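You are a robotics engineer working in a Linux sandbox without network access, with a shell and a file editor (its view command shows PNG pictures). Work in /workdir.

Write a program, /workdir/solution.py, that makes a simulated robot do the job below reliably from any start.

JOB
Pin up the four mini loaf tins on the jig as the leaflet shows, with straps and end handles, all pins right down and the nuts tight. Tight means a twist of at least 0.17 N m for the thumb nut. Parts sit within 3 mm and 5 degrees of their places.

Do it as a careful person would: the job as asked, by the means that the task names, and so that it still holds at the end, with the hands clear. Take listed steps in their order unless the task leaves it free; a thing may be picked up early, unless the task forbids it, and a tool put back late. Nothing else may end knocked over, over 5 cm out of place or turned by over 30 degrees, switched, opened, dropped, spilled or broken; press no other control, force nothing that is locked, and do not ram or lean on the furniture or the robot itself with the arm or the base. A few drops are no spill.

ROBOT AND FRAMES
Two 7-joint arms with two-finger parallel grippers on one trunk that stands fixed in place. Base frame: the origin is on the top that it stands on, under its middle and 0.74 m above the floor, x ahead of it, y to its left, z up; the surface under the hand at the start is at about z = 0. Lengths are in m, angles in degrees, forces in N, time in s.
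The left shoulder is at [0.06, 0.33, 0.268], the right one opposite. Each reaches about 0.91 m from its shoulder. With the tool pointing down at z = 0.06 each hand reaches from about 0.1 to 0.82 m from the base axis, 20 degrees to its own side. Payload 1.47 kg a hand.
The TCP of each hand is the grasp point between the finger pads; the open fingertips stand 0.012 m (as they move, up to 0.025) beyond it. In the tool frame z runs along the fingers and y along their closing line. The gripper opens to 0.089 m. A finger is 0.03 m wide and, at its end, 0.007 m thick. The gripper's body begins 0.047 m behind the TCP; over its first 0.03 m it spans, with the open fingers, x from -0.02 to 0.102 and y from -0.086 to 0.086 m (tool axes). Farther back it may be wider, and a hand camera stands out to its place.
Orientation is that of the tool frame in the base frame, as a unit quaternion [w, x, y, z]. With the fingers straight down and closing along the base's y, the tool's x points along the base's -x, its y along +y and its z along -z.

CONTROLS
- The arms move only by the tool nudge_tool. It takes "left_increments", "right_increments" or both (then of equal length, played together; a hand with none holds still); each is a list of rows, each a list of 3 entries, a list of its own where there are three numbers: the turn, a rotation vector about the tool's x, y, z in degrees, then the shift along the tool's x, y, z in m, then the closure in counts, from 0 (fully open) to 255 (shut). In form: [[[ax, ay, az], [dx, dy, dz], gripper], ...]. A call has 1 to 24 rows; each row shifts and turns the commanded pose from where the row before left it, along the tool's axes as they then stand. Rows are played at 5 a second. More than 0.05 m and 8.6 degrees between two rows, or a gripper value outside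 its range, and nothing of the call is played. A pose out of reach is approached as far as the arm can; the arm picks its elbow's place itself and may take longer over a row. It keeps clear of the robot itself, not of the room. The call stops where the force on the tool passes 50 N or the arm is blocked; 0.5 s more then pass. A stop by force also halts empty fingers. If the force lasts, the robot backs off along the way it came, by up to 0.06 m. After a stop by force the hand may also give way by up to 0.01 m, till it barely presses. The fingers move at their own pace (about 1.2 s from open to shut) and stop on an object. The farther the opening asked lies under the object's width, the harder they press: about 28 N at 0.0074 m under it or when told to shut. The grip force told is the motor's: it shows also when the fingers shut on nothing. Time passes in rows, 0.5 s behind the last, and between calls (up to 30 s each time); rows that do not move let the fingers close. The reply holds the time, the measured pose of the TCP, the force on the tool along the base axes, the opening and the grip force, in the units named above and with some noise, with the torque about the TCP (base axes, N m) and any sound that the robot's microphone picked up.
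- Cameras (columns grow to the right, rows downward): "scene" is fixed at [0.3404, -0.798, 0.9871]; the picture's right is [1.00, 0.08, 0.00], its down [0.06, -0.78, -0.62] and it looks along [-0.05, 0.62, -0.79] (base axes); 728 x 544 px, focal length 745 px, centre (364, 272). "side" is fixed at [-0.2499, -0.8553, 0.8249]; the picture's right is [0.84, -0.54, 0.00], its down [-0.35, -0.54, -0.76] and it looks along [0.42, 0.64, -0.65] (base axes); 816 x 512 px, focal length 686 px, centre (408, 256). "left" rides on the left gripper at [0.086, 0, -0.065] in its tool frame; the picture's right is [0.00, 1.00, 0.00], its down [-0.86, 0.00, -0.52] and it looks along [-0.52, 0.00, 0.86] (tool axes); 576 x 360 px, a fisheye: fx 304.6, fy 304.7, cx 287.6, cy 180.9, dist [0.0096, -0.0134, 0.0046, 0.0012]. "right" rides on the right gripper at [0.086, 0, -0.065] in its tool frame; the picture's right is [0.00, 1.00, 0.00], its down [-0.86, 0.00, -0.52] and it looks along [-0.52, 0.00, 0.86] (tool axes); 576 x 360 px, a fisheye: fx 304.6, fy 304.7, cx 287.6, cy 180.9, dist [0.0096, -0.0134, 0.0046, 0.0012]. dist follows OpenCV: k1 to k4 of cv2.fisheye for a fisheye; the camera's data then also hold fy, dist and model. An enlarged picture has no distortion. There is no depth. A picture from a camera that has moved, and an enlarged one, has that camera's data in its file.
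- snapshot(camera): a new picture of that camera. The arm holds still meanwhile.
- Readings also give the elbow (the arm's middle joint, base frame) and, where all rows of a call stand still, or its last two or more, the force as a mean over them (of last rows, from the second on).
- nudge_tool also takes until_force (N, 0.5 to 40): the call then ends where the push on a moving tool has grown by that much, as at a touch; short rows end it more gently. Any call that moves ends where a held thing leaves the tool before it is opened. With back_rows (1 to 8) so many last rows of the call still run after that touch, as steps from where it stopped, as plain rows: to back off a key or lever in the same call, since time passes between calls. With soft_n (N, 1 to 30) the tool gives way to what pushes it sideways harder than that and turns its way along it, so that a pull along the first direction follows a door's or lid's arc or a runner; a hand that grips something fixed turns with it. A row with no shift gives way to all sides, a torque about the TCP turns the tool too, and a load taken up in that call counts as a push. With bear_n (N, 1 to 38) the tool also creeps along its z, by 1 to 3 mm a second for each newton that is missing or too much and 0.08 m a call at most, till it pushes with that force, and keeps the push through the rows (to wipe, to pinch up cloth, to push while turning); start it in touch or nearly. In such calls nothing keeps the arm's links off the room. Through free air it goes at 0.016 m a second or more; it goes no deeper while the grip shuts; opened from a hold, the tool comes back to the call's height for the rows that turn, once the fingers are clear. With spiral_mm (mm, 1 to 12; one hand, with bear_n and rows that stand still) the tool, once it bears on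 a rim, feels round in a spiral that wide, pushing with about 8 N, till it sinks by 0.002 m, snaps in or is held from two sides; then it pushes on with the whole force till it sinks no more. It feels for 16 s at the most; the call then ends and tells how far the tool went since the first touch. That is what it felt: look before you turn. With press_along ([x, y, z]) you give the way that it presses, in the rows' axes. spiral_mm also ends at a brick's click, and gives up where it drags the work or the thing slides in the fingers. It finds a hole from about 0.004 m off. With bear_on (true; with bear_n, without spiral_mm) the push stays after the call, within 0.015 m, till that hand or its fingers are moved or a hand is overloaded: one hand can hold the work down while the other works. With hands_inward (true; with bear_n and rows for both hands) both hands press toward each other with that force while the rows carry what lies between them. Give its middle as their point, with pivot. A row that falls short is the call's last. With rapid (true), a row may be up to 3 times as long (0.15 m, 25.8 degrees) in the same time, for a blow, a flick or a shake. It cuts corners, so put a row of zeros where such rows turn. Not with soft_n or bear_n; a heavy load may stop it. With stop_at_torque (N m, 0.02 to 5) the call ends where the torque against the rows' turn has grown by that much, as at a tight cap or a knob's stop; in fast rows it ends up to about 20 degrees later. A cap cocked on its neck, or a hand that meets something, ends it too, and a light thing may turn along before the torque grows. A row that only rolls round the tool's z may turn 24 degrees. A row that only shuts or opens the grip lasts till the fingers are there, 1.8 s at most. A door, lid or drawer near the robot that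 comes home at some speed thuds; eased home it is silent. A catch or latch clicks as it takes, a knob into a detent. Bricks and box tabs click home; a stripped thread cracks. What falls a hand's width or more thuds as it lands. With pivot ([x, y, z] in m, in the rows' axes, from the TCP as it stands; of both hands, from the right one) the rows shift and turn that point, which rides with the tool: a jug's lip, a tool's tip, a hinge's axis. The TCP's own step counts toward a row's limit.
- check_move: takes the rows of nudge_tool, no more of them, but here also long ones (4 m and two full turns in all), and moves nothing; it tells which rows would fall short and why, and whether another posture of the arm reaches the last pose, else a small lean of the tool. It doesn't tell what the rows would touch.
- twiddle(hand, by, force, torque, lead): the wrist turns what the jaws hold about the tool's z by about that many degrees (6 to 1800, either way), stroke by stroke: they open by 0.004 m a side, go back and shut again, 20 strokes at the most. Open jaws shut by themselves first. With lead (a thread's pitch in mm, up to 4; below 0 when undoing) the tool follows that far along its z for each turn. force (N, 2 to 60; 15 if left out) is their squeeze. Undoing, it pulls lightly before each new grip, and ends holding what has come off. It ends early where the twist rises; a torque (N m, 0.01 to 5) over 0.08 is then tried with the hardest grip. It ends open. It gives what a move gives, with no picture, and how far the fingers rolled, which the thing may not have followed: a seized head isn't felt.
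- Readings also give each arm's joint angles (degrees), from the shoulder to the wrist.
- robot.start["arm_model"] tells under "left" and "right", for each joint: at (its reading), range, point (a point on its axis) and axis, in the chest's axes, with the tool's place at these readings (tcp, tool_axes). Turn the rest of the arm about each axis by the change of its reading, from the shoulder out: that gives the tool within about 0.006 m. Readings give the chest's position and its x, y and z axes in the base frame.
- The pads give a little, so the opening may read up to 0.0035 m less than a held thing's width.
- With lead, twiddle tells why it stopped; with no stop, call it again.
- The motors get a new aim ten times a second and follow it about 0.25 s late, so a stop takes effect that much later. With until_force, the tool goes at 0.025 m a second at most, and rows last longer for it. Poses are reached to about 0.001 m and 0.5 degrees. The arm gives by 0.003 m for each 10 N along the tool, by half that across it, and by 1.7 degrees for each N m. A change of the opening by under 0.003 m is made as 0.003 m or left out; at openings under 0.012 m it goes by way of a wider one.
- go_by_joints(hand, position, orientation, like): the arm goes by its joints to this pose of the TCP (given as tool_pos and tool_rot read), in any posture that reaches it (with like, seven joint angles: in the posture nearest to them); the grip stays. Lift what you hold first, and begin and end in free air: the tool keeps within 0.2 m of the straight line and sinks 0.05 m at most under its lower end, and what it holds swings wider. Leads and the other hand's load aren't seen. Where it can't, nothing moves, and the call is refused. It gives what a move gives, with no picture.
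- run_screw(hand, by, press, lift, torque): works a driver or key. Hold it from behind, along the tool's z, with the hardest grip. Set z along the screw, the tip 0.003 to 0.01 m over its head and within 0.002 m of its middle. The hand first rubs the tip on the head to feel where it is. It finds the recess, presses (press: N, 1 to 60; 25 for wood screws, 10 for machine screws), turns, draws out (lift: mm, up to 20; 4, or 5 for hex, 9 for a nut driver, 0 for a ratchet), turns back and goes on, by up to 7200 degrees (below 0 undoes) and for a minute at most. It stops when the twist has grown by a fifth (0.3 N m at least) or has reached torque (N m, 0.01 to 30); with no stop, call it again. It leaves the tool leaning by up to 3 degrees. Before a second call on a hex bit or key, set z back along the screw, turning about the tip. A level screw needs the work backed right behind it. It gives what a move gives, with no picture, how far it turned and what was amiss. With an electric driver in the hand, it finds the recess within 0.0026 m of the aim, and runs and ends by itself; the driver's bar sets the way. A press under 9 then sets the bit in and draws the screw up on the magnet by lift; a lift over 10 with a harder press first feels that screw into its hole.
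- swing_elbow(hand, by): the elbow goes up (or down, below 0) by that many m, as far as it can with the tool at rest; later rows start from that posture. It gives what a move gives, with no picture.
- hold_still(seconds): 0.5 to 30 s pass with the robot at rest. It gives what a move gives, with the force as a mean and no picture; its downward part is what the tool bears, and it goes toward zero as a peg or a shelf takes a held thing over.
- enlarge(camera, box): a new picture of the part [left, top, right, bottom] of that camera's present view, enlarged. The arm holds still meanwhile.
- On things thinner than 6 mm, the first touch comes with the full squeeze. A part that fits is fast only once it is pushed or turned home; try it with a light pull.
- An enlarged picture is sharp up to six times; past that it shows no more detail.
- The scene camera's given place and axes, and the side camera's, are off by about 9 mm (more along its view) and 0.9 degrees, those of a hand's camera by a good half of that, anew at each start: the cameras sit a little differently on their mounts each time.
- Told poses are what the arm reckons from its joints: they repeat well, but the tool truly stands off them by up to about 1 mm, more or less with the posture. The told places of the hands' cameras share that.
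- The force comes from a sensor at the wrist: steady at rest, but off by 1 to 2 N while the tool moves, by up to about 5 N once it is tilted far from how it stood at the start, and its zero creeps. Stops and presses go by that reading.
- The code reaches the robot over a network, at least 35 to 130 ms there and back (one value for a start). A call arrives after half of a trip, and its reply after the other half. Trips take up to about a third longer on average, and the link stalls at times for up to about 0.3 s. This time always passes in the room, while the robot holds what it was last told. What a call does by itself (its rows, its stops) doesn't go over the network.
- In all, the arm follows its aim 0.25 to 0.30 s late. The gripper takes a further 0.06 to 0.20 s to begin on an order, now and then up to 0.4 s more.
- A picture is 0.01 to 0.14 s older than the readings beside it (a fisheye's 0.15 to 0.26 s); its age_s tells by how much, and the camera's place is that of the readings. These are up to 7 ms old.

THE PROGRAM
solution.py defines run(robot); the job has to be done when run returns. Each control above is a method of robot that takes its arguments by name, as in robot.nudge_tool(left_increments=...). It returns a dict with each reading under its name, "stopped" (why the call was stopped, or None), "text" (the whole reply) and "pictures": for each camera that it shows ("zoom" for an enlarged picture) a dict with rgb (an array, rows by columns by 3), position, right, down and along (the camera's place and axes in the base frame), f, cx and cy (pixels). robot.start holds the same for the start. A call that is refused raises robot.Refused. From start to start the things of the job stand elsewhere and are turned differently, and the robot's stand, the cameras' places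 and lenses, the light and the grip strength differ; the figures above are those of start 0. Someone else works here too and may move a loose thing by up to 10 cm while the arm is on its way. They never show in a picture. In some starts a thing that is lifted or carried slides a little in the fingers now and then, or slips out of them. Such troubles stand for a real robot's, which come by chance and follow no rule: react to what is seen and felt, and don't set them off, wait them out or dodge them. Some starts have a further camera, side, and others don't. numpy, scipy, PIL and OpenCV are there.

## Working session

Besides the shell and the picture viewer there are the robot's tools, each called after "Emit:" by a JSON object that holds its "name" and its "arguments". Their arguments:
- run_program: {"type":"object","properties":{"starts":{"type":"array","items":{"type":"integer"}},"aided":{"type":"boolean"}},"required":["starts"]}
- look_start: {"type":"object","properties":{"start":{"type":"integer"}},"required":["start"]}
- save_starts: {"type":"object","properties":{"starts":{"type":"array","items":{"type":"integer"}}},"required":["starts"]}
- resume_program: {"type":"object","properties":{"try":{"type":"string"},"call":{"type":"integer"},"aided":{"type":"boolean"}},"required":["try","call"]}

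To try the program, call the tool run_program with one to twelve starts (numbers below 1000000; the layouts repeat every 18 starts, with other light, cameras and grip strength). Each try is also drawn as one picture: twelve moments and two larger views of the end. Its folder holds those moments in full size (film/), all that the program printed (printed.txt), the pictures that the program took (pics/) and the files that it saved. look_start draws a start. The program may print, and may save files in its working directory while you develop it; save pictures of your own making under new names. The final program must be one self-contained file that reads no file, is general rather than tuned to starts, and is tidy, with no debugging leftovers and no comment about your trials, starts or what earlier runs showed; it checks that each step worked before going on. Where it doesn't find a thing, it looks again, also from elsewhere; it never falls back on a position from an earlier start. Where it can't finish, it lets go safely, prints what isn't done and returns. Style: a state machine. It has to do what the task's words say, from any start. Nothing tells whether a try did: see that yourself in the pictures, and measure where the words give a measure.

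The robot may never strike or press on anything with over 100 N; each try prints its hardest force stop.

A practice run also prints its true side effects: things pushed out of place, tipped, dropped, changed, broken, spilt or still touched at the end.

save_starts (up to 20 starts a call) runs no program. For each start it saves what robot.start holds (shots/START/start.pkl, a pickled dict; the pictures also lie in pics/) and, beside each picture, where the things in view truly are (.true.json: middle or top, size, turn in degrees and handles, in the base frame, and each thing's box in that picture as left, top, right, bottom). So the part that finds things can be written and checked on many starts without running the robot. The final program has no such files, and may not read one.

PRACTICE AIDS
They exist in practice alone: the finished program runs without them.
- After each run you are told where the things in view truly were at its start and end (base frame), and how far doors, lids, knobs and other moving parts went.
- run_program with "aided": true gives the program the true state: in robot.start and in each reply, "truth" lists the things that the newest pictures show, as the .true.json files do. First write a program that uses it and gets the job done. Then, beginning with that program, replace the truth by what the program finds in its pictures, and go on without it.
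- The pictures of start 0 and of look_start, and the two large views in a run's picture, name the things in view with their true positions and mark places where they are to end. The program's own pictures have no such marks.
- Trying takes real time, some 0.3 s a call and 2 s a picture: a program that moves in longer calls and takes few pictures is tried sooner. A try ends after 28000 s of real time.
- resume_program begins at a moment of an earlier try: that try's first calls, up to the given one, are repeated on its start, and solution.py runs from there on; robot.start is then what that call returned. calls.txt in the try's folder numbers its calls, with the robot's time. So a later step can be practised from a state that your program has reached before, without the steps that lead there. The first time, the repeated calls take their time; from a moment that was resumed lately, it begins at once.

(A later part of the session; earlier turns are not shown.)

View /workdir/w/m1.png

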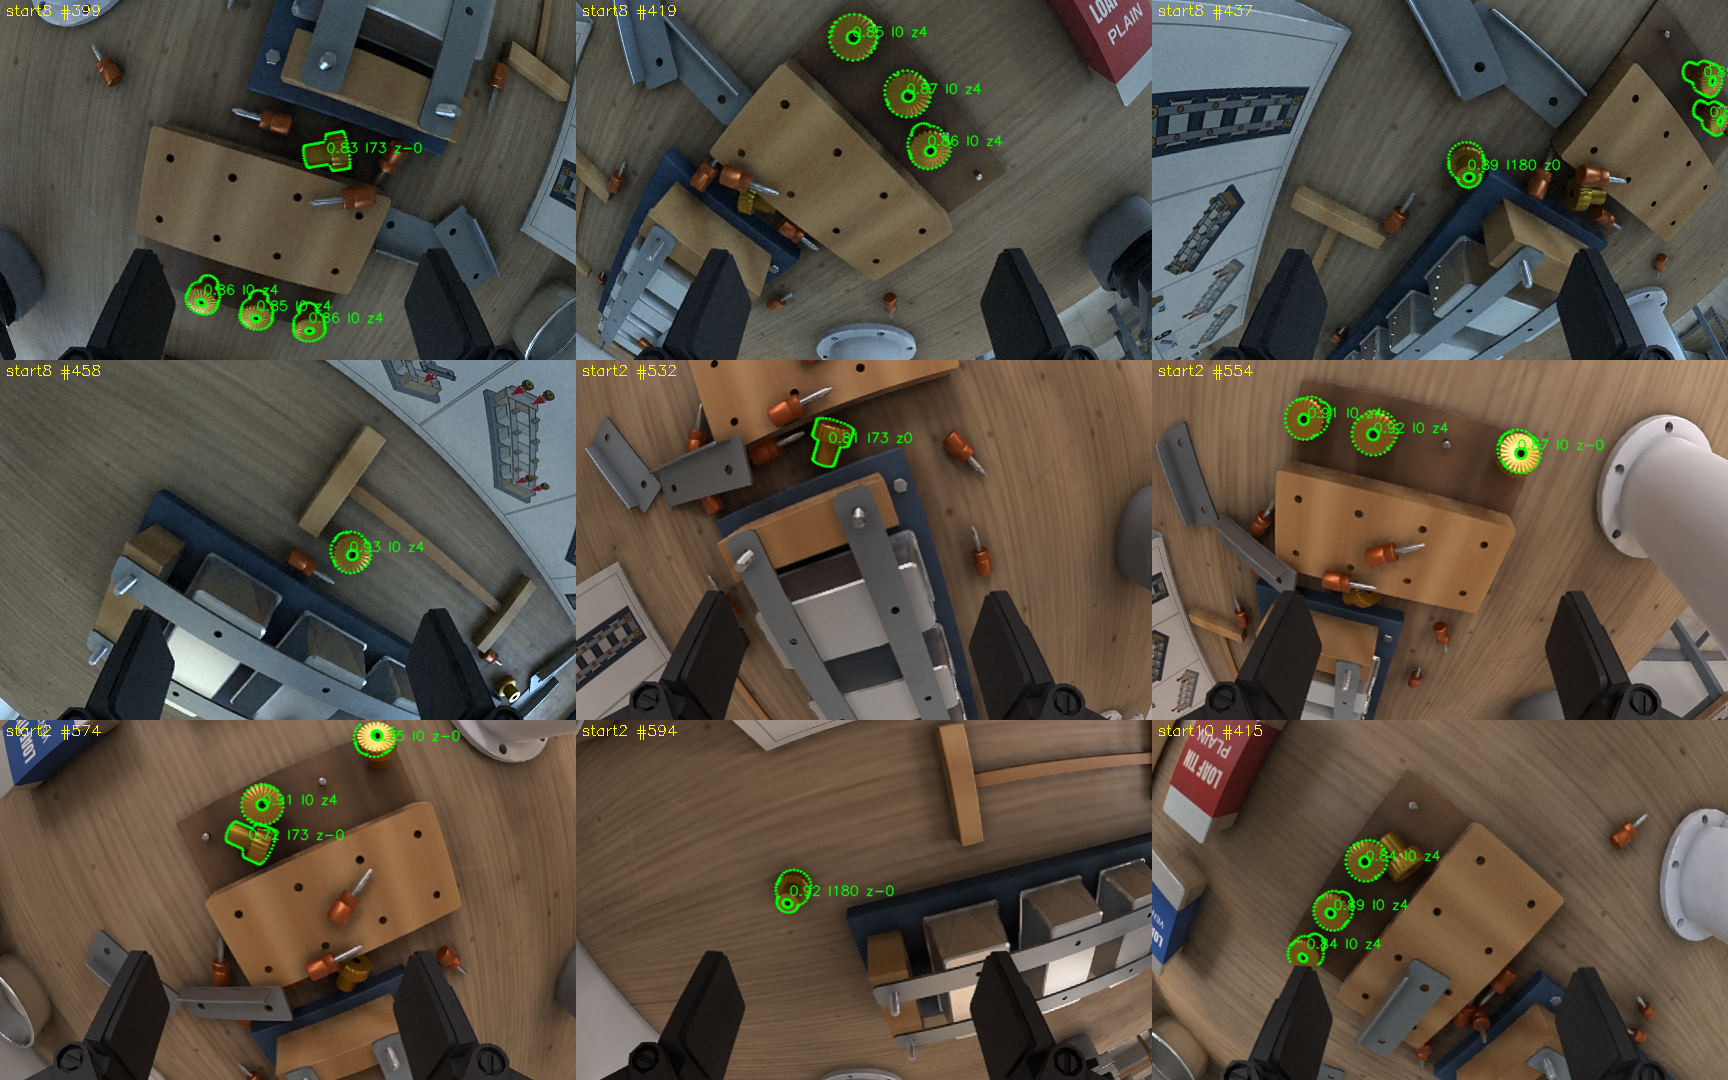

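```bash
cd /workdir; ls src w runs | head -120; wc -l src/*.py; cat w/build.sh; cat w/devtail.py
```

```text
runs:
002_start0
003_start0
004_start1
005_start0
006_start0
006_start1
006_start11
006_start14
007_start4
008_start4
009_start4
010_start0
010_start1
010_start11
010_start14
010_start16
010_start2
010_start4
010_start5
011_start0
011_start1
011_start11
011_start14
011_start2
011_start5
012_start0
012_start1
012_start11
012_start2
012_start5
013_start0
013_start14
013_start16
013_start17
013_start3
013_start4
013_start5
013_start9
014_start10
014_start11
014_start18
014_start2
014_start35
014_start6
014_start7
014_start8

src:
10_geometry.py
20_view.py
25_arm.py
30_hand.py
40_jig.py
45_parts.py
50_seeing.py
55_bench.py
60_job.py

w:
a.png
b.png
ba.py
base.py
build.sh
d1.py
d2.py
d3.py
d4.py
d5.py
d6.py
data.pkl
devtail.py
drop.py
exp.py
lay.py
lib.py
logrobot.py
m1.png
mkdata.py
mont.py
o1.txt
o2.txt
o3.txt
probe.py
probe2.py
rd.py
scenes0.png
scenes1.png
src_v1
t1.py
t10.py
t11.py
t12.py
t2.py
t3.py
t4.py
t5.py
t6.py
t7.py
t8.py
t9.py
tw.py
txt.py
   82 src/10_geometry.py
  198 src/20_view.py
   50 src/25_arm.py
  204 src/30_hand.py
   82 src/40_jig.py
  222 src/45_parts.py
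  141 src/50_seeing.py
  165 src/55_bench.py
  377 src/60_job.py
 1521 total
#!/bin/bash
cd /workdir
cat src/*.py > solution.py
if [ "$1" != final ]; then
  echo "STATES='find_jig calibrate next_step search approach examine grasp drag carry align insert tighten check recover put_back give_up retreat'.split()" >> solution.py
  cat w/devtail.py >> solution.py
  [ -n "$2" ] && echo "$2" >> solution.py
fi
python3 -c "import solution" && wc -l solution.py

import pickle, time, sys, traceback
np.set_printoptions(precision=4,suppress=True,linewidth=200)
class LogRobot:
    def __init__(s,r):
        s.r=r; s.start=r.start; s.Refused=r.Refused; s.log=[('start',{},s.strip(r.start),time.time())]; s.t=0; s.truth=[]
    def strip(s,d):
        d=dict(d); d['pictures']={k:{a:(b if a!='rgb' else cv2.imencode('.png',b)[1]) for a,b in p.items()} for k,p in d.get('pictures',{}).items()}; return d
    def __getattr__(s,n):
        def f(**k):
            try: d=getattr(s.r,n)(**k)
            except s.Refused as e: print('      REFUSED',n,e); raise
            s.log.append((n,k,s.strip(d),time.time())); s.t=d.get('t',s.t)
            if d.get('pictures'): s.truth=d.get('truth') or []
            side='left' if 'left_increments' in k or k.get('hand')=='left' else 'right'
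            extra=[a+':'+str(v) for a,v in d.items() if not any(a.startswith(x) for x in ('left_','right_','chest','text','truth','pictures','stopped')) and a!='t' and 'joints allow' not in a]
            if n in('nudge_tool','twiddle') and (d.get('stopped') or extra or n=='twiddle'):
                print('      #%d'%(len(s.log)-1),n,{a:v for a,v in k.items() if 'incr' not in a and a!='press_along'},d.get(side+'_tool_pos'),'F',d.get(side+'_wrist_force'),'w',d.get(side+'_width'),str(d.get('stopped'))[:110],extra or '')
            return d
        return f
    def save(s): pickle.dump(s.log,open('log.pkl','wb'))
NAMES={'tin':'mini loaf tin','strap':'flat strap','pin':'tack pin','end handle':'end handle','thumb nut':'thumb nut'}
def near_truth(kind,p):
    T=[o for o in ROBOT.truth if o.get('name')==NAMES[kind.name] and 'centre' in o]
    if not T: return ''
    c=apply(p,{'tin':(0,0,.021),'strap':(0,0,.00125),'pin':(0,0,0),'end handle':(0,.003,.0085)}.get(kind.name,(0,0,0)))
    o=min(T,key=lambda o:np.linalg.norm(o['centre']-c))
    return 'err %s tilt %s'%(np.round((c-o['centre'])*1000,1),o['tilt'])
def traced(name,show):
    old=globals()[name]
    def new(*a,**k):
        r=old(*a,**k); print('      #%d'%(len(ROBOT.log)-1),name,show(r,*a)); return r
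    globals()[name]=new
def traced_method(cls,name,show):
    old=getattr(cls,name)
    def new(*a,**k):
        r=old(*a,**k); print('      #%d'%(len(ROBOT.log)-1),name,show(r,*a)); return r
    setattr(cls,name,new)
def state(name):
    old=getattr(Job,name)
    def new(self):
        ex=''
        if name=='next_step' and self.steps: ex='======== %s %s'%(self.steps[0][0].name,self.steps[0][1][:2,3])
        if name=='recover' or name=='give_up': ex='!!!!!!!! '+self.setbacks[-1]
        if name=='grasp': g=self.errand.grip; ex='%s part %s yaw %.0f facing %.0f lean %.0f cost %.2f'%(self.hand.side,self.errand.part[:3,3],yaw_of(self.errand.part),yaw_of(g),lean_of(g)*np.sign(g[2,0]),self.errand.cost)
        if name=='carry': ex='w %.4f f %.1f'%(self.hand.read('width'),self.hand.read('grip_force'))
        if name=='check': ex=str(self.hand.read('tool_pos'))
        if name not in('examine','insert','align'): print('%6.1f #%d %s %s'%(ROBOT.t,len(ROBOT.log)-1,name,ex))
        sys.stdout.flush()
        return old(self)
    setattr(Job,name,new)
traced('spot',lambda r,v,kind,*a:[np.round(p[:2,3],3).tolist() for p in r])
traced('in_grip',lambda r,v,kind,e,o:'%.2f d %s %s %s'%(r[1],np.round((inverse(e)@r[0])[:3,3]*1000,1),np.round(turn_of(inverse(e)@r[0]),1),near_truth(kind,r[0])))
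traced('sight_socket',lambda r,v,kind,s:np.round((r-s)[:2,3]*1000,1))
traced_method(Job,'look_for',lambda r,s,p,reach:'%.2f d %s %.1f %s'%(r[1],np.round((r[0]-p)[:2,3]*1000,1),wrap(yaw_of(r[0])-yaw_of(p))*bool(s.kind.period),near_truth(s.kind,r[0])))
traced_method(Job,'touch_top',lambda r,*a:round(r*1000,1))
traced_method(Job,'calibrate_hand',lambda r,s,h:(h.side,h.jig[:3,3],round(yaw_of(h.jig),2)))
import inspect as _i
for _n,_f in list(vars(Job).items()):
    if callable(_f) and _n in STATES: state(_n)
_run=run
def run(robot):
    global ROBOT
    ROBOT=robot=LogRobot(robot)
    sys.stdout=open('out.txt','w')
    try: _run(robot)
    except Exception: traceback.print_exc(file=sys.stdout)
    finally:
        print('END t',robot.t); robot.save(); sys.stdout.close(); sys.stdout=sys.__stdout__
        L=open('out.txt').read().split('\n'); print('\n'.join([l for l in L if '!!!!' in l or 'Stopped' in l or 'Error' in l or 'END' in l][-8:]))
```

```bash
cd /workdir; cat src/00*.py src/10*.py src/20*.py src/25*.py
```

```text
from collections import Counter
from dataclasses import dataclass

import cv2
import numpy as np
from scipy.optimize import least_squares
from scipy.spatial.transform import Rotation

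# ---------------------------------------------------------------------------
# Geometry.  A pose is a 4x4 matrix; lengths are in metres, angles in degrees.
# ---------------------------------------------------------------------------


def wrap(angle, period=360.0):
    return (angle + period / 2) % period - period / 2


def pose(position=(0, 0, 0), turn=(0, 0, 0)):
    """A pose from a position and a rotation vector."""
    result = np.eye(4)
    result[:3, :3] = Rotation.from_rotvec(turn, degrees=True).as_matrix()
    result[:3, 3] = position
    return result


def flat(x, y, z=0.0, yaw=0.0):
    return pose((x, y, z), (0, 0, yaw))


def shifted(start, x=0.0, y=0.0, z=0.0):
    """The pose moved along the base's axes."""
    return pose((x, y, z)) @ start


def at_height(start, z):
    return shifted(start, z=z - start[2, 3])


def inverse(matrix):
    return np.linalg.inv(matrix)


def apply(matrix, points):
    return np.asarray(points, float) @ matrix[:3, :3].T + matrix[:3, 3]


def turn_of(matrix):
    return Rotation.from_matrix(matrix[:3, :3]).as_rotvec(degrees=True)


def bearing(vector):
    return np.degrees(np.arctan2(vector[1], vector[0]))


def yaw_of(matrix):
    """Heading of a pose's x axis, read off its (nearly level) y axis."""
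    return bearing(matrix[:3, 1]) - 90 * np.sign(matrix[2, 2])


def lean_of(matrix):
    """Angle between a pose's z axis and the vertical line."""
    return np.degrees(np.arccos(min(1.0, abs(matrix[2, 2]))))


def gap(a, b):
    """Level distance between two poses."""
    return np.linalg.norm(a[:2, 3] - b[:2, 3])


def fingers_down(position, facing, tilt=0.0):
    """A tool pose with the camera towards `facing`, raised by `tilt`."""
    return flat(*position, facing) @ pose(turn=(0, -tilt, 0)) @ pose(turn=(180, 0, 0))


def fingertip_reach(opening):
    """How far the fingertips stand beyond the TCP."""
    return np.interp(opening, [0, 0.015, 0.03, 0.045, 0.06, 0.075, 0.089],
                     [0.0245, 0.0254, 0.0252, 0.0238, 0.0212, 0.0175, 0.0125])


class Setback(Exception):
    """A step did not work; the state machine decides how to go on."""


# ---------------------------------------------------------------------------
# Pictures and outline fitting
# ---------------------------------------------------------------------------

CAMERA_MOUNT = (pose((0.086, 0, -0.0648), (0, -31.13, 0)) @ pose(turn=(0, 0, 90)))


def colour_channels(rgb):
    """Log brightness, log red/green and log green/blue."""
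    r, g, b = np.moveaxis(np.log(rgb.astype(np.float32) + 14), -1, 0)
    return np.stack([(r + g + b) / 3, r - g, g - b], -1)


def edge_field(channels, blur, floor):
    """Edge directions as doubled-angle vectors whose length saturates at 1."""
    smooth = cv2.GaussianBlur(channels * np.float32([1, 1.5, 1.5]), (0, 0), blur)
    dx = cv2.Sobel(smooth, cv2.CV_32F, 1, 0) / 8
    dy = cv2.Sobel(smooth, cv2.CV_32F, 0, 1) / 8
    xx, yy, xy = (dx * dx).sum(-1), (dy * dy).sum(-1), (dx * dy).sum(-1)
    return np.stack([xx - yy, 2 * xy], -1) / (xx + yy + floor ** 2)[..., None]


def lookup(image, pixels):
    """Bilinear samples of an image at pixels of any leading shape."""
    flat_pixels = pixels.reshape(-1, 2).astype(np.float32)
    count = len(flat_pixels)
    rows = np.zeros((-(-count // 2048) * 2048, 2), np.float32)
    rows[:count] = flat_pixels
    values = cv2.remap(image, rows.reshape(-1, 2048, 2), None, cv2.INTER_LINEAR,
                       borderMode=cv2.BORDER_REPLICATE)
    return values.reshape(len(rows), -1)[:count].reshape(*pixels.shape[:-1], -1)


def project(lens, points):
    """Pixels of points that are given in the camera's own frame."""
    x, y, z = np.moveaxis(points, -1, 0)
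    if lens.get("model") == "fisheye":
        radius = np.maximum(np.hypot(x, y), 1e-9)
        angle = np.arctan2(radius, z)
        scale = angle * np.polyval([*lens["dist"][::-1], 1], np.minimum(angle, 1.3) ** 2) / radius
    else:
        scale = 1 / np.maximum(z, 1e-4)
    return np.stack([lens["f"] * x * scale + lens["cx"],
                     lens.get("fy", lens["f"]) * y * scale + lens["cy"]], -1)


class View:
    """A hand camera's picture with the tool's pose and opening at that moment."""

    def __init__(self, picture, tool, mount, opening):
        self.lens = picture
        self.tool = tool
        self.opening = opening
        self.camera = tool @ mount
        self.channels = colour_channels(picture["rgb"])
        self._fields = {}

    @property
    def eye(self):
        return self.camera[:3, 3]

    def pixels(self, points):
        return project(self.lens, (points - self.eye) @ self.camera[:3, :3])

    def shows(self, pixels, margin=2):
        rows, columns = self.channels.shape[:2]
        return ((pixels >= margin) & (pixels <= [columns - 1 - margin, rows - 1 - margin])).all(-1)

    def pixel_size(self, point):
        return np.linalg.norm(point - self.eye) / self.lens["f"]

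    def colours(self, points):
        return lookup(self.channels, self.pixels(points))

    def field(self, blur):
        if blur not in self._fields:
            self._fields[blur] = edge_field(self.channels, blur, 0.022 / blur)
        return self._fields[blur]

    def plan(self, frame, half_x, half_y, step):
        """The picture redrawn on a pose's xy plane: colours, points, coverage."""
        x, y = np.meshgrid(np.arange(-half_x, half_x + step / 2, step),
                           np.arange(-half_y, half_y + step / 2, step))
        points = apply(frame, np.stack([x, y, np.zeros_like(x)], -1))
        pixels = self.pixels(points)
        return lookup(self.channels, pixels), points, self.shows(pixels)


def circle(x, y, z, radius, count=24, weight=1.0, start=0.0, sweep=360.0):
    """Outline samples: rows of point (3), tangent (3) and weight."""
    a = np.radians(start + sweep * (np.arange(count) + 0.5) / count)
    one = np.ones(count)
    return np.stack([x + radius * np.cos(a), y + radius * np.sin(a), z * one,
                     -np.sin(a), np.cos(a), 0 * one, weight * one], -1)


def line(first, last, count=12, weight=0.3):
    first, last = np.array(first, float), np.array(last, float)
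    points = first + np.linspace(0, 1, count)[:, None] * (last - first)
    tangent = (last - first) / np.linalg.norm(last - first)
    return np.hstack([points, np.tile([*tangent, weight], (count, 1))])


def trace(view, outline, places):
    """Pixels and unit normals of an outline at one pose or a stack of them."""
    axes = np.swapaxes(places[..., :3, :3], -1, -2)
    points = outline[:, :3] @ axes + places[..., None, :3, 3]
    pixels = view.pixels(points)
    along = view.pixels(points + 1e-4 * outline[:, 3:6] @ axes) - pixels
    along /= np.linalg.norm(along, axis=-1, keepdims=True) + 1e-12
    return pixels, along[..., ::-1] * [1, -1]


def support(view, outline, places, blur=1.2):
    """How well the picture's edges follow an outline, from about 0 to 1."""
    pixels, normals = trace(view, outline, places)
    nx, ny = normals[..., 0], normals[..., 1]
    field = lookup(view.field(blur), pixels)
    agreement = field[..., 0] * (nx * nx - ny * ny) + field[..., 1] * 2 * nx * ny
    seen = view.shows(pixels)
    return (np.maximum(agreement, -0.3) * seen).sum(-1) / np.maximum(seen.sum(-1), 0.5 * len(outline))


def nearest_edges(view, pixels, normals, reach):
    """Offsets along the normals to the best edge within reach, and its strength."""
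    steps = np.arange(-np.ceil(reach) - 2, np.ceil(reach) + 2.1, 0.5)
    across = pixels[:, None] + steps[:, None] * normals[:, None]
    along = normals[:, None, ::-1] * [1, -1]
    profile = sum(lookup(view.channels, across + k * along) for k in (-1, 0, 1)) / 3
    slope = np.linalg.norm((profile[:, 4:] - profile[:, :-4]) * [1, 1.5, 1.5], axis=-1)
    steps = steps[2:-2]
    peaks = (slope[:, 1:-1] >= slope[:, :-2]) & (slope[:, 1:-1] >= slope[:, 2:])
    strength = slope[:, 1:-1] ** 2 / (slope[:, 1:-1] ** 2 + 0.1 ** 2)
    merit = peaks * strength * np.exp(-0.5 * (steps[1:-1] / reach) ** 2)
    best = merit.argmax(1)
    rows = np.arange(len(pixels))
    before, top, after = (slope[rows, best + k] for k in range(3))
    fine = np.clip(0.5 * (before - after) / (before - 2 * top + after - 1e-9), -0.5, 0.5)
    return steps[best + 1] + 0.5 * fine, merit[rows, best] * view.shows(pixels)


def fit(view, outline, place, spread, reach, prior=None):
    """Refines a pose until the outline lies on the picture's edges.

    spread: how far the pose may be from `prior` (three lengths, three angles,
    in its own axes).  reach: how far from the outline edges are sought.
    """
    prior = place if prior is None else prior
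    spread = np.maximum(spread, 1e-7)
    relative = inverse(prior) @ place
    state = np.r_[relative[:3, 3], turn_of(relative)] / spread

    def placed(values):
        return prior @ pose(values[:3] * spread[:3], values[3:] * spread[3:])

    reach = max(reach / view.pixel_size(apply(place, outline[:, :3].mean(0))), 1.5)
    for _ in range(7):
        pixels, normals = trace(view, outline, placed(state))
        offsets, strength = nearest_edges(view, pixels, normals, reach)
        slopes = np.stack([((view.pixels(apply(placed(state + 1e-3 * unit), outline[:, :3])) - pixels)
                            * normals).sum(-1) / 1e-3 for unit in np.eye(6)], -1)
        change = np.zeros(6)
        for _ in range(4):
            misfit = (offsets - slopes @ change) / (0.4 * reach)
            weights = outline[:, 6] * strength / (1 + misfit ** 2)
            change = np.linalg.solve(slopes.T * weights @ slopes + np.eye(6),
                                     slopes.T * weights @ offsets - state)
        state = state + change
        reach = max(0.65 * reach, 1.5)
    return placed(state)


def shifts(reach, step):
    """A square grid of level shifts, as poses."""
    steps = np.arange(-reach, reach + step / 2, step)
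    grid = np.tile(np.eye(4), (len(steps) ** 2, 1, 1))
    grid[:, 0, 3], grid[:, 1, 3] = (a.ravel() for a in np.meshgrid(steps, steps))
    return grid


def locate(view, outline, place, reach, turn=0.0):
    """Finds an outline near an expected pose in its plane: (pose, support)."""
    size = view.pixel_size(apply(place, outline[:, :3].mean(0)))
    step = max(size, reach / 20)
    tries = place @ shifts(reach, step)
    best = tries[support(view, outline, tries, 1.2 if step < 1.6 * size else 2.4).argmax()]
    found = fit(view, outline, best, (0.003, 0.003, 0, 0, 0, turn), max(1.5 * step, 0.0005))
    return found, support(view, outline, found)


def peaks(response, least, window):
    """Rows and columns of a map's local maxima, the strongest first."""
    tops = (response >= cv2.dilate(response, np.ones((window, window)))) & (response > least)
    rows, columns = np.nonzero(tops)
    order = np.argsort(-response[rows, columns])
    return list(zip(rows[order], columns[order]))


# ---------------------------------------------------------------------------
# Where an arm's links go
# ---------------------------------------------------------------------------


class Arm:
    def __init__(self, start, side):
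        model = start["arm_model"][side]
        chest = np.array(start["chest position"])
        self.zero = np.array(model["at"])
        self.limits = np.array(model["range"])
        self.points = np.array(model["point"]) + chest
        self.axes = np.array(model["axis"])
        self.tool = pose(model["tcp"] + chest)
        self.tool[:3, :3] = np.transpose(model["tool_axes"])

    def forward(self, angles):
        """A point on each joint's axis, the axes, and the tool's pose."""
        turns = Rotation.from_rotvec(self.axes * (angles - self.zero)[:, None], degrees=True)
        chain, points, axes = np.eye(4), [], []
        for turn, point, axis in zip(turns.as_matrix(), self.points, self.axes):
            points.append(apply(chain, point))
            axes.append(chain[:3, :3] @ axis)
            link = np.eye(4)
            link[:3, :3], link[:3, 3] = turn, point - turn @ point
            chain = chain @ link
        return np.array(points), np.array(axes), chain @ self.tool

    def follow(self, angles, tools):
        """The postures along tool poses; the arm moves its joints as little as it can."""
        angles, postures = np.array(angles), []
        for goal in tools:
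            for _ in range(2):
                points, axes, tool = self.forward(angles)
                slopes = np.vstack([np.cross(axes, tool[:3, 3] - points).T, axes.T])
                error = np.r_[goal[:3, 3] - tool[:3, 3], np.radians(turn_of(goal @ inverse(tool)))]
                angles = angles + np.degrees(
                    slopes.T @ np.linalg.solve(slopes @ slopes.T + 1e-4 * np.eye(6), error))
            postures.append(angles)
        return np.array(postures)

    def balls(self, angles):
        """Balls (x, y, z, radius) round the forearm, which bulges outward."""
        points, axes, _ = self.forward(angles)
        elbow, wrist, out = points[3], points[5], axes[3] * np.sign(points[0, 1])
        return np.array([(*elbow + 0.095 * out, 0.048), (*elbow - 0.02 * out, 0.06),
                         (*wrist + 0.27 * axes[4] * np.sign(axes[4] @ (elbow - wrist)) + 0.08 * out, 0.048),
                         (*wrist + 0.065 * axes[5] * np.sign(points[0, 1]), 0.042), (*wrist, 0.075)])cat: 'src/00*.py': No such file or directory
```

```bash
cd /workdir; cat src/30*.py src/40*.py
```

```text
# ---------------------------------------------------------------------------
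# One arm with its gripper and camera
# ---------------------------------------------------------------------------

OPEN = 0.089
WRIST = (0, 0, -0.25)


class Hand:
    def __init__(self, robot, side):
        self.robot = robot
        self.side = side
        self.reading = robot.start
        self.lens = robot.start["pictures"][side]
        self.arm = Arm(robot.start, side)
        self.shoulder = self.arm.points[0, :2]
        self.mount = CAMERA_MOUNT
        self.jig = None
        self.closure = self.counts(self.read("width"))
        self.adopt()

    # -- readings ------------------------------------------------------------

    def read(self, name):
        return self.reading[f"{self.side}_{name}"]

    def measured(self):
        w, x, y, z = self.read("tool_rot")
        return pose(self.read("tool_pos"), Rotation.from_quat([x, y, z, w]).as_rotvec(degrees=True))

    def radius(self, place):
        return np.linalg.norm(place[:2, 3] - self.shoulder)

    def heading(self, place):
        return bearing(place[:2, 3] - self.shoulder)

    def twist(self, tool):
        """Roughly the last joint's angle that a tool pose needs."""
        return wrap(yaw_of(tool) - self.heading(tool))

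    def twist_now(self):
        joint = self.read("joint angles")[6] * (1 if self.side == "left" else -1)
        return joint + wrap(self.twist(self.aim) - joint)

    # -- paths ---------------------------------------------------------------

    def path(self, stops, step, turn_step, start=None):
        """Poses through the stops, in steps of at most these sizes."""
        poses = []
        start, twist = (self.aim, self.twist_now()) if start is None else (start, self.twist(start))
        for goal in stops:
            turn = wrap(yaw_of(goal) - yaw_of(start))
            swing = wrap(self.heading(goal) - self.heading(start))
            if abs(twist + turn - swing) > 180 and abs(turn) + abs(swing) > 25:
                turn -= 360 * np.sign(twist + turn - swing)
            twist += turn - swing
            poses += self.leg(start, goal, turn, step, turn_step)
            start = goal
        return poses or [start]

    def leg(self, start, goal, turn, step, turn_step):
        """The wrist goes straight, but round the arm's own foot."""
        axes = pose(turn=turn_of(start))
        lean = turn_of(inverse(flat(0, 0, 0, turn) @ axes) @ goal)
        first, last = (apply(end, WRIST)[:2] - self.shoulder for end in (start, goal))
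        least = min(np.linalg.norm(first), np.linalg.norm(last), 0.27)

        def between(share):
            tool = flat(0, 0, 0, share * turn) @ axes @ pose(turn=share * lean)
            wrist = first + share * (last - first)
            wrist *= max(1, least / np.linalg.norm(wrist))
            return shifted(tool, *(self.shoulder + wrist - apply(tool, WRIST)[:2]),
                           start[2, 3] + share * (goal[2, 3] - start[2, 3]))

        track = np.array([between(share)[:3, 3] for share in np.linspace(0, 1, 9)])
        length = 8 * np.linalg.norm(np.diff(track, axis=0), axis=1).max()
        count = int(np.ceil(max(length / step, (abs(turn) + np.linalg.norm(lean)) / turn_step) - 1e-6))
        return [between((k + 1) / count) for k in range(count)]

    def rows(self, poses):
        steps = [inverse(a) @ b for a, b in zip([self.aim] + poses, poses)]
        return [[turn_of(s).tolist(), s[:3, 3].tolist(), self.closure] for s in steps]

    def reaches(self, stops):
        """Asks the robot whether the arm gets through these poses."""
        for coarseness in (1, 1.5, 2.2):
            poses = self.path(stops, 0.12 * coarseness, 50 * coarseness)
            if len(poses) <= 24:
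                try:
                    reply = self.robot.check_move(**{f"{self.side}_increments": self.rows(poses)})
                except self.robot.Refused:
                    return False
                return "fall short" not in reply["text"]
        return False

    # -- moves ---------------------------------------------------------------

    def play(self, poses, **options):
        """Plays poses as rows and keeps track of the commanded pose; returns
        why the robot stopped, or None."""
        for first in range(0, len(poses), 24):
            batch, start = poses[first:first + 24], self.aim
            self.reading = self.robot.nudge_tool(
                **{f"{self.side}_increments": self.rows(batch)}, **options)
            stopped, measured = self.reading["stopped"], self.measured()
            way = batch[-1][:3, 3] - start[:3, 3]
            if stopped and "row's line" in stopped and np.linalg.norm(way[:2]) < 0.003:
                share = np.clip((measured[2, 3] - start[2, 3]) / (way[2] + 1e-9), 0, 1)
                self.aim = at_height(batch[min(int(share * len(batch)), len(batch) - 1)], measured[2, 3])
            elif stopped or "bear_n" in options or "soft_n" in options:
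                self.adopt()
            else:
                self.aim = batch[-1]
            if stopped:
                return stopped
        return None

    def adopt(self):
        """Takes the measured pose for the commanded one until a free move tells better."""
        self.aim, self.samples = self.measured(), 0

    def move(self, *stops, step=0.04, settle=0):
        """A move through free air."""
        poses = self.path(stops, step, 8.0)
        stopped = self.play(poses + poses[-1:] * settle)
        error = inverse(self.aim) @ self.measured()
        miss = max(np.linalg.norm(error[:3, 3]) / 0.004, np.linalg.norm(turn_of(error)) / 2)
        if stopped or miss > (1 if self.samples else 3):
            self.adopt()
            raise Setback(f"the {self.side} arm did not get there ({stopped or 'out of reach'})")
        # The joints move in small steps; averaging finds the commanded pose.
        self.samples = min(self.samples + 1, 5)
        self.aim = self.aim @ pose(error[:3, 3] / self.samples, turn_of(error) / self.samples)

    def raise_elbow(self):
        """Brings the elbow back over the line from the shoulder to the wrist."""
        points = self.arm.forward(np.array(self.read("joint angles")))[0]
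        line_of_arm = points[5, :2] - self.shoulder
        across = np.array([-line_of_arm[1], line_of_arm[0]]) / np.linalg.norm(line_of_arm)
        if abs((points[3, :2] - self.shoulder) @ across) > 0.04:
            try:
                self.reading = self.robot.swing_elbow(hand=self.side, by=0.2)
            except self.robot.Refused:
                pass

    def feel(self, goal, force, step=0.003):
        """Moves straight until a touch; returns how far short of the goal it ended."""
        self.play(self.path([goal], step, 2.0), until_force=force)
        return np.linalg.norm(goal[:3, 3] - self.aim[:3, 3])

    def bear(self, force, rows, **options):
        """Presses straight down with a steady force."""
        self.play([self.aim] * rows, bear_n=force, press_along=(-self.aim[2, :3]).tolist(), **options)

    def twiddle(self, torque):
        """Turns a nut on, stroke by stroke; returns whether it got tight."""
        try:
            self.reading = self.robot.twiddle(hand=self.side, by=1800, lead=1.0, torque=torque, force=15)
        except self.robot.Refused:
            self.reading = self.robot.hold_still(seconds=0.5)
        self.closure = self.counts(self.read("width"))
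        self.adopt()
        return "rose to the torque" in (self.reading["stopped"] or "")

    # -- fingers -------------------------------------------------------------

    @staticmethod
    def counts(opening):
        return int(np.clip(round((0.0892 - opening) / 0.000352), 0, 255))

    def open_to(self, opening):
        if self.closure != self.counts(opening):
            self.closure = self.counts(opening)
            self.play([self.aim])

    def shut(self):
        self.closure = 255
        self.play([self.aim])

    def holds(self, width):
        return self.closure == 255 and abs(self.read("width") - width) < min(0.6 * width, 0.002 + 0.05 * width)

    # -- camera --------------------------------------------------------------

    def view_of(self, picture):
        axes = np.eye(4)
        axes[:3, :3] = np.stack([picture["right"], picture["down"], picture["along"]], -1)
        tool = pose(self.read("tool_pos"), turn_of(axes @ inverse(CAMERA_MOUNT)))
        return View(picture, tool, self.mount, self.read("width"))

    def snapshot(self):
        return self.view_of(self.robot.snapshot(camera=self.side)["pictures"][self.side])

    def look(self, points, margin=12):
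        """An enlarged picture that takes in the given points."""
        pixels = project(self.lens, apply(inverse(self.measured() @ self.mount), points))
        size = np.array(self.lens["rgb"].shape[1::-1])
        low, high = np.clip(pixels.min(0) - margin, 0, size), np.clip(pixels.max(0) + margin, 0, size)
        side = np.minimum(max(*(high - low), 100), size)
        corner = np.clip((low + high - side) / 2, 0, size - side)
        box = [int(v) for v in (*corner, *(corner + side))]
        return self.view_of(self.robot.enlarge(camera=self.side, box=box)["pictures"]["zoom"])


# ---------------------------------------------------------------------------
# The jig.  Its frame lies on the bench under its middle: x across it, away
# from the robot, y along it.
# ---------------------------------------------------------------------------

FORMER_TOP = 0.057
FORMERS = (-0.117, -0.039, 0.039, 0.117)
ROWS = (-0.032, 0.032)
STUDS = (-0.176, 0.176)
FORMER_HOLES = np.array([(x, y, FORMER_TOP) for y in FORMERS for x in ROWS])
FORMER_HOLE_RADIUS = 0.0028


def spot_jig(view):
    """The jig's rough pose from its row of bright wooden blocks: (pose, match)."""
    step = 0.004
    x, y = np.meshgrid(np.arange(-0.06, 0.061, step), np.arange(-0.2, 0.201, step))
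    pattern = np.zeros(x.shape, np.float32)
    for middle, half in [(f, 0.019) for f in FORMERS] + [(s, 0.013) for s in STUDS]:
        pattern[(abs(y - middle) <= half) & (abs(x) <= 0.047)] = 1
    pattern = cv2.GaussianBlur(pattern, (0, 0), 1)
    best = None, -1
    for yaw in range(-90, 90, 2):
        colours, points, seen = view.plan(flat(*view.eye[:2], FORMER_TOP, yaw), 0.6, 0.6, step)
        glow = np.exp(colours[..., 0] / 2) * (colours[..., 1] + colours[..., 2])
        glow = np.where(seen, glow, np.median(glow[seen])).astype(np.float32)
        match = cv2.matchTemplate(glow, pattern, cv2.TM_CCOEFF_NORMED)
        match[cv2.matchTemplate(np.float32(seen), np.ones_like(pattern), cv2.TM_CCORR)
              < 0.9 * pattern.size] = 0
        row, column = np.unravel_index(match.argmax(), match.shape)
        if match[row, column] > best[1]:
            middle = points[row + pattern.shape[0] // 2, column + pattern.shape[1] // 2]
            best = flat(*middle[:2], 0, yaw), match[row, column]
    return best


def sight_former_holes(view, jig, reach):
    """The formers' holes in a picture, as (place on the jig, pixel) pairs."""
    sightings = []
    for hole in FORMER_HOLES:
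        point = apply(jig, hole)
        if view.shows(view.pixels(point), 8) and clear_of_fingers(view, point):
            place, score = locate(view, circle(0, 0, 0, FORMER_HOLE_RADIUS), pose(point), reach)
            if score > 0.7:
                sightings.append((hole, view.pixels(place[:3, 3])))
    return sightings


def clear_of_fingers(view, points):
    """Whether the lines of sight to points pass the fingers."""
    eye, opening = apply(inverse(view.tool), view.eye), view.opening
    rays = apply(inverse(view.tool), points) - eye
    x, y, z = np.moveaxis(eye + np.linspace(0.3, 1, 30).reshape(-1, *[1] * rays.ndim) * rays, -1, 0)
    tip = fingertip_reach(opening)
    thickness = 0.009 + np.clip(tip - 0.02 - z, 0, 0.03)
    return ~((abs(x) < 0.017) & (z < tip + 0.001)
             & (abs(y) > opening / 2 - 0.001) & (abs(y) < opening / 2 + thickness)).any(0)


def solve_mount(shots, jig):
    """The camera's true mount and the jig's pose from sightings of its holes:
    (mount, jig, typical misfit)."""
    spread = np.array([0.006] * 3 + [0.8] * 3 + [0.03, 0.03, 0.001, 5])

    def unpack(values):
        v = values * spread
        return pose(v[:3]) @ CAMERA_MOUNT @ pose(turn=v[3:6]), jig @ flat(*v[6:])

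    def misfits(values):
        mount, place = unpack(values)
        result = []
        for view, sightings in shots:
            holes, pixels = (np.array(column) for column in zip(*sightings))
            points = apply(inverse(view.tool @ mount) @ place, holes)
            result.append(((project(view.lens, points) - pixels) * points[:, 2:] / view.lens["f"]).ravel())
        return np.concatenate(result)

    solution = least_squares(lambda v: np.r_[misfits(v) / 0.0002, v], np.zeros(10),
                             loss="soft_l1", f_scale=2.0)
    return (*unpack(solution.x), np.sqrt(np.mean(misfits(solution.x) ** 2)))
```

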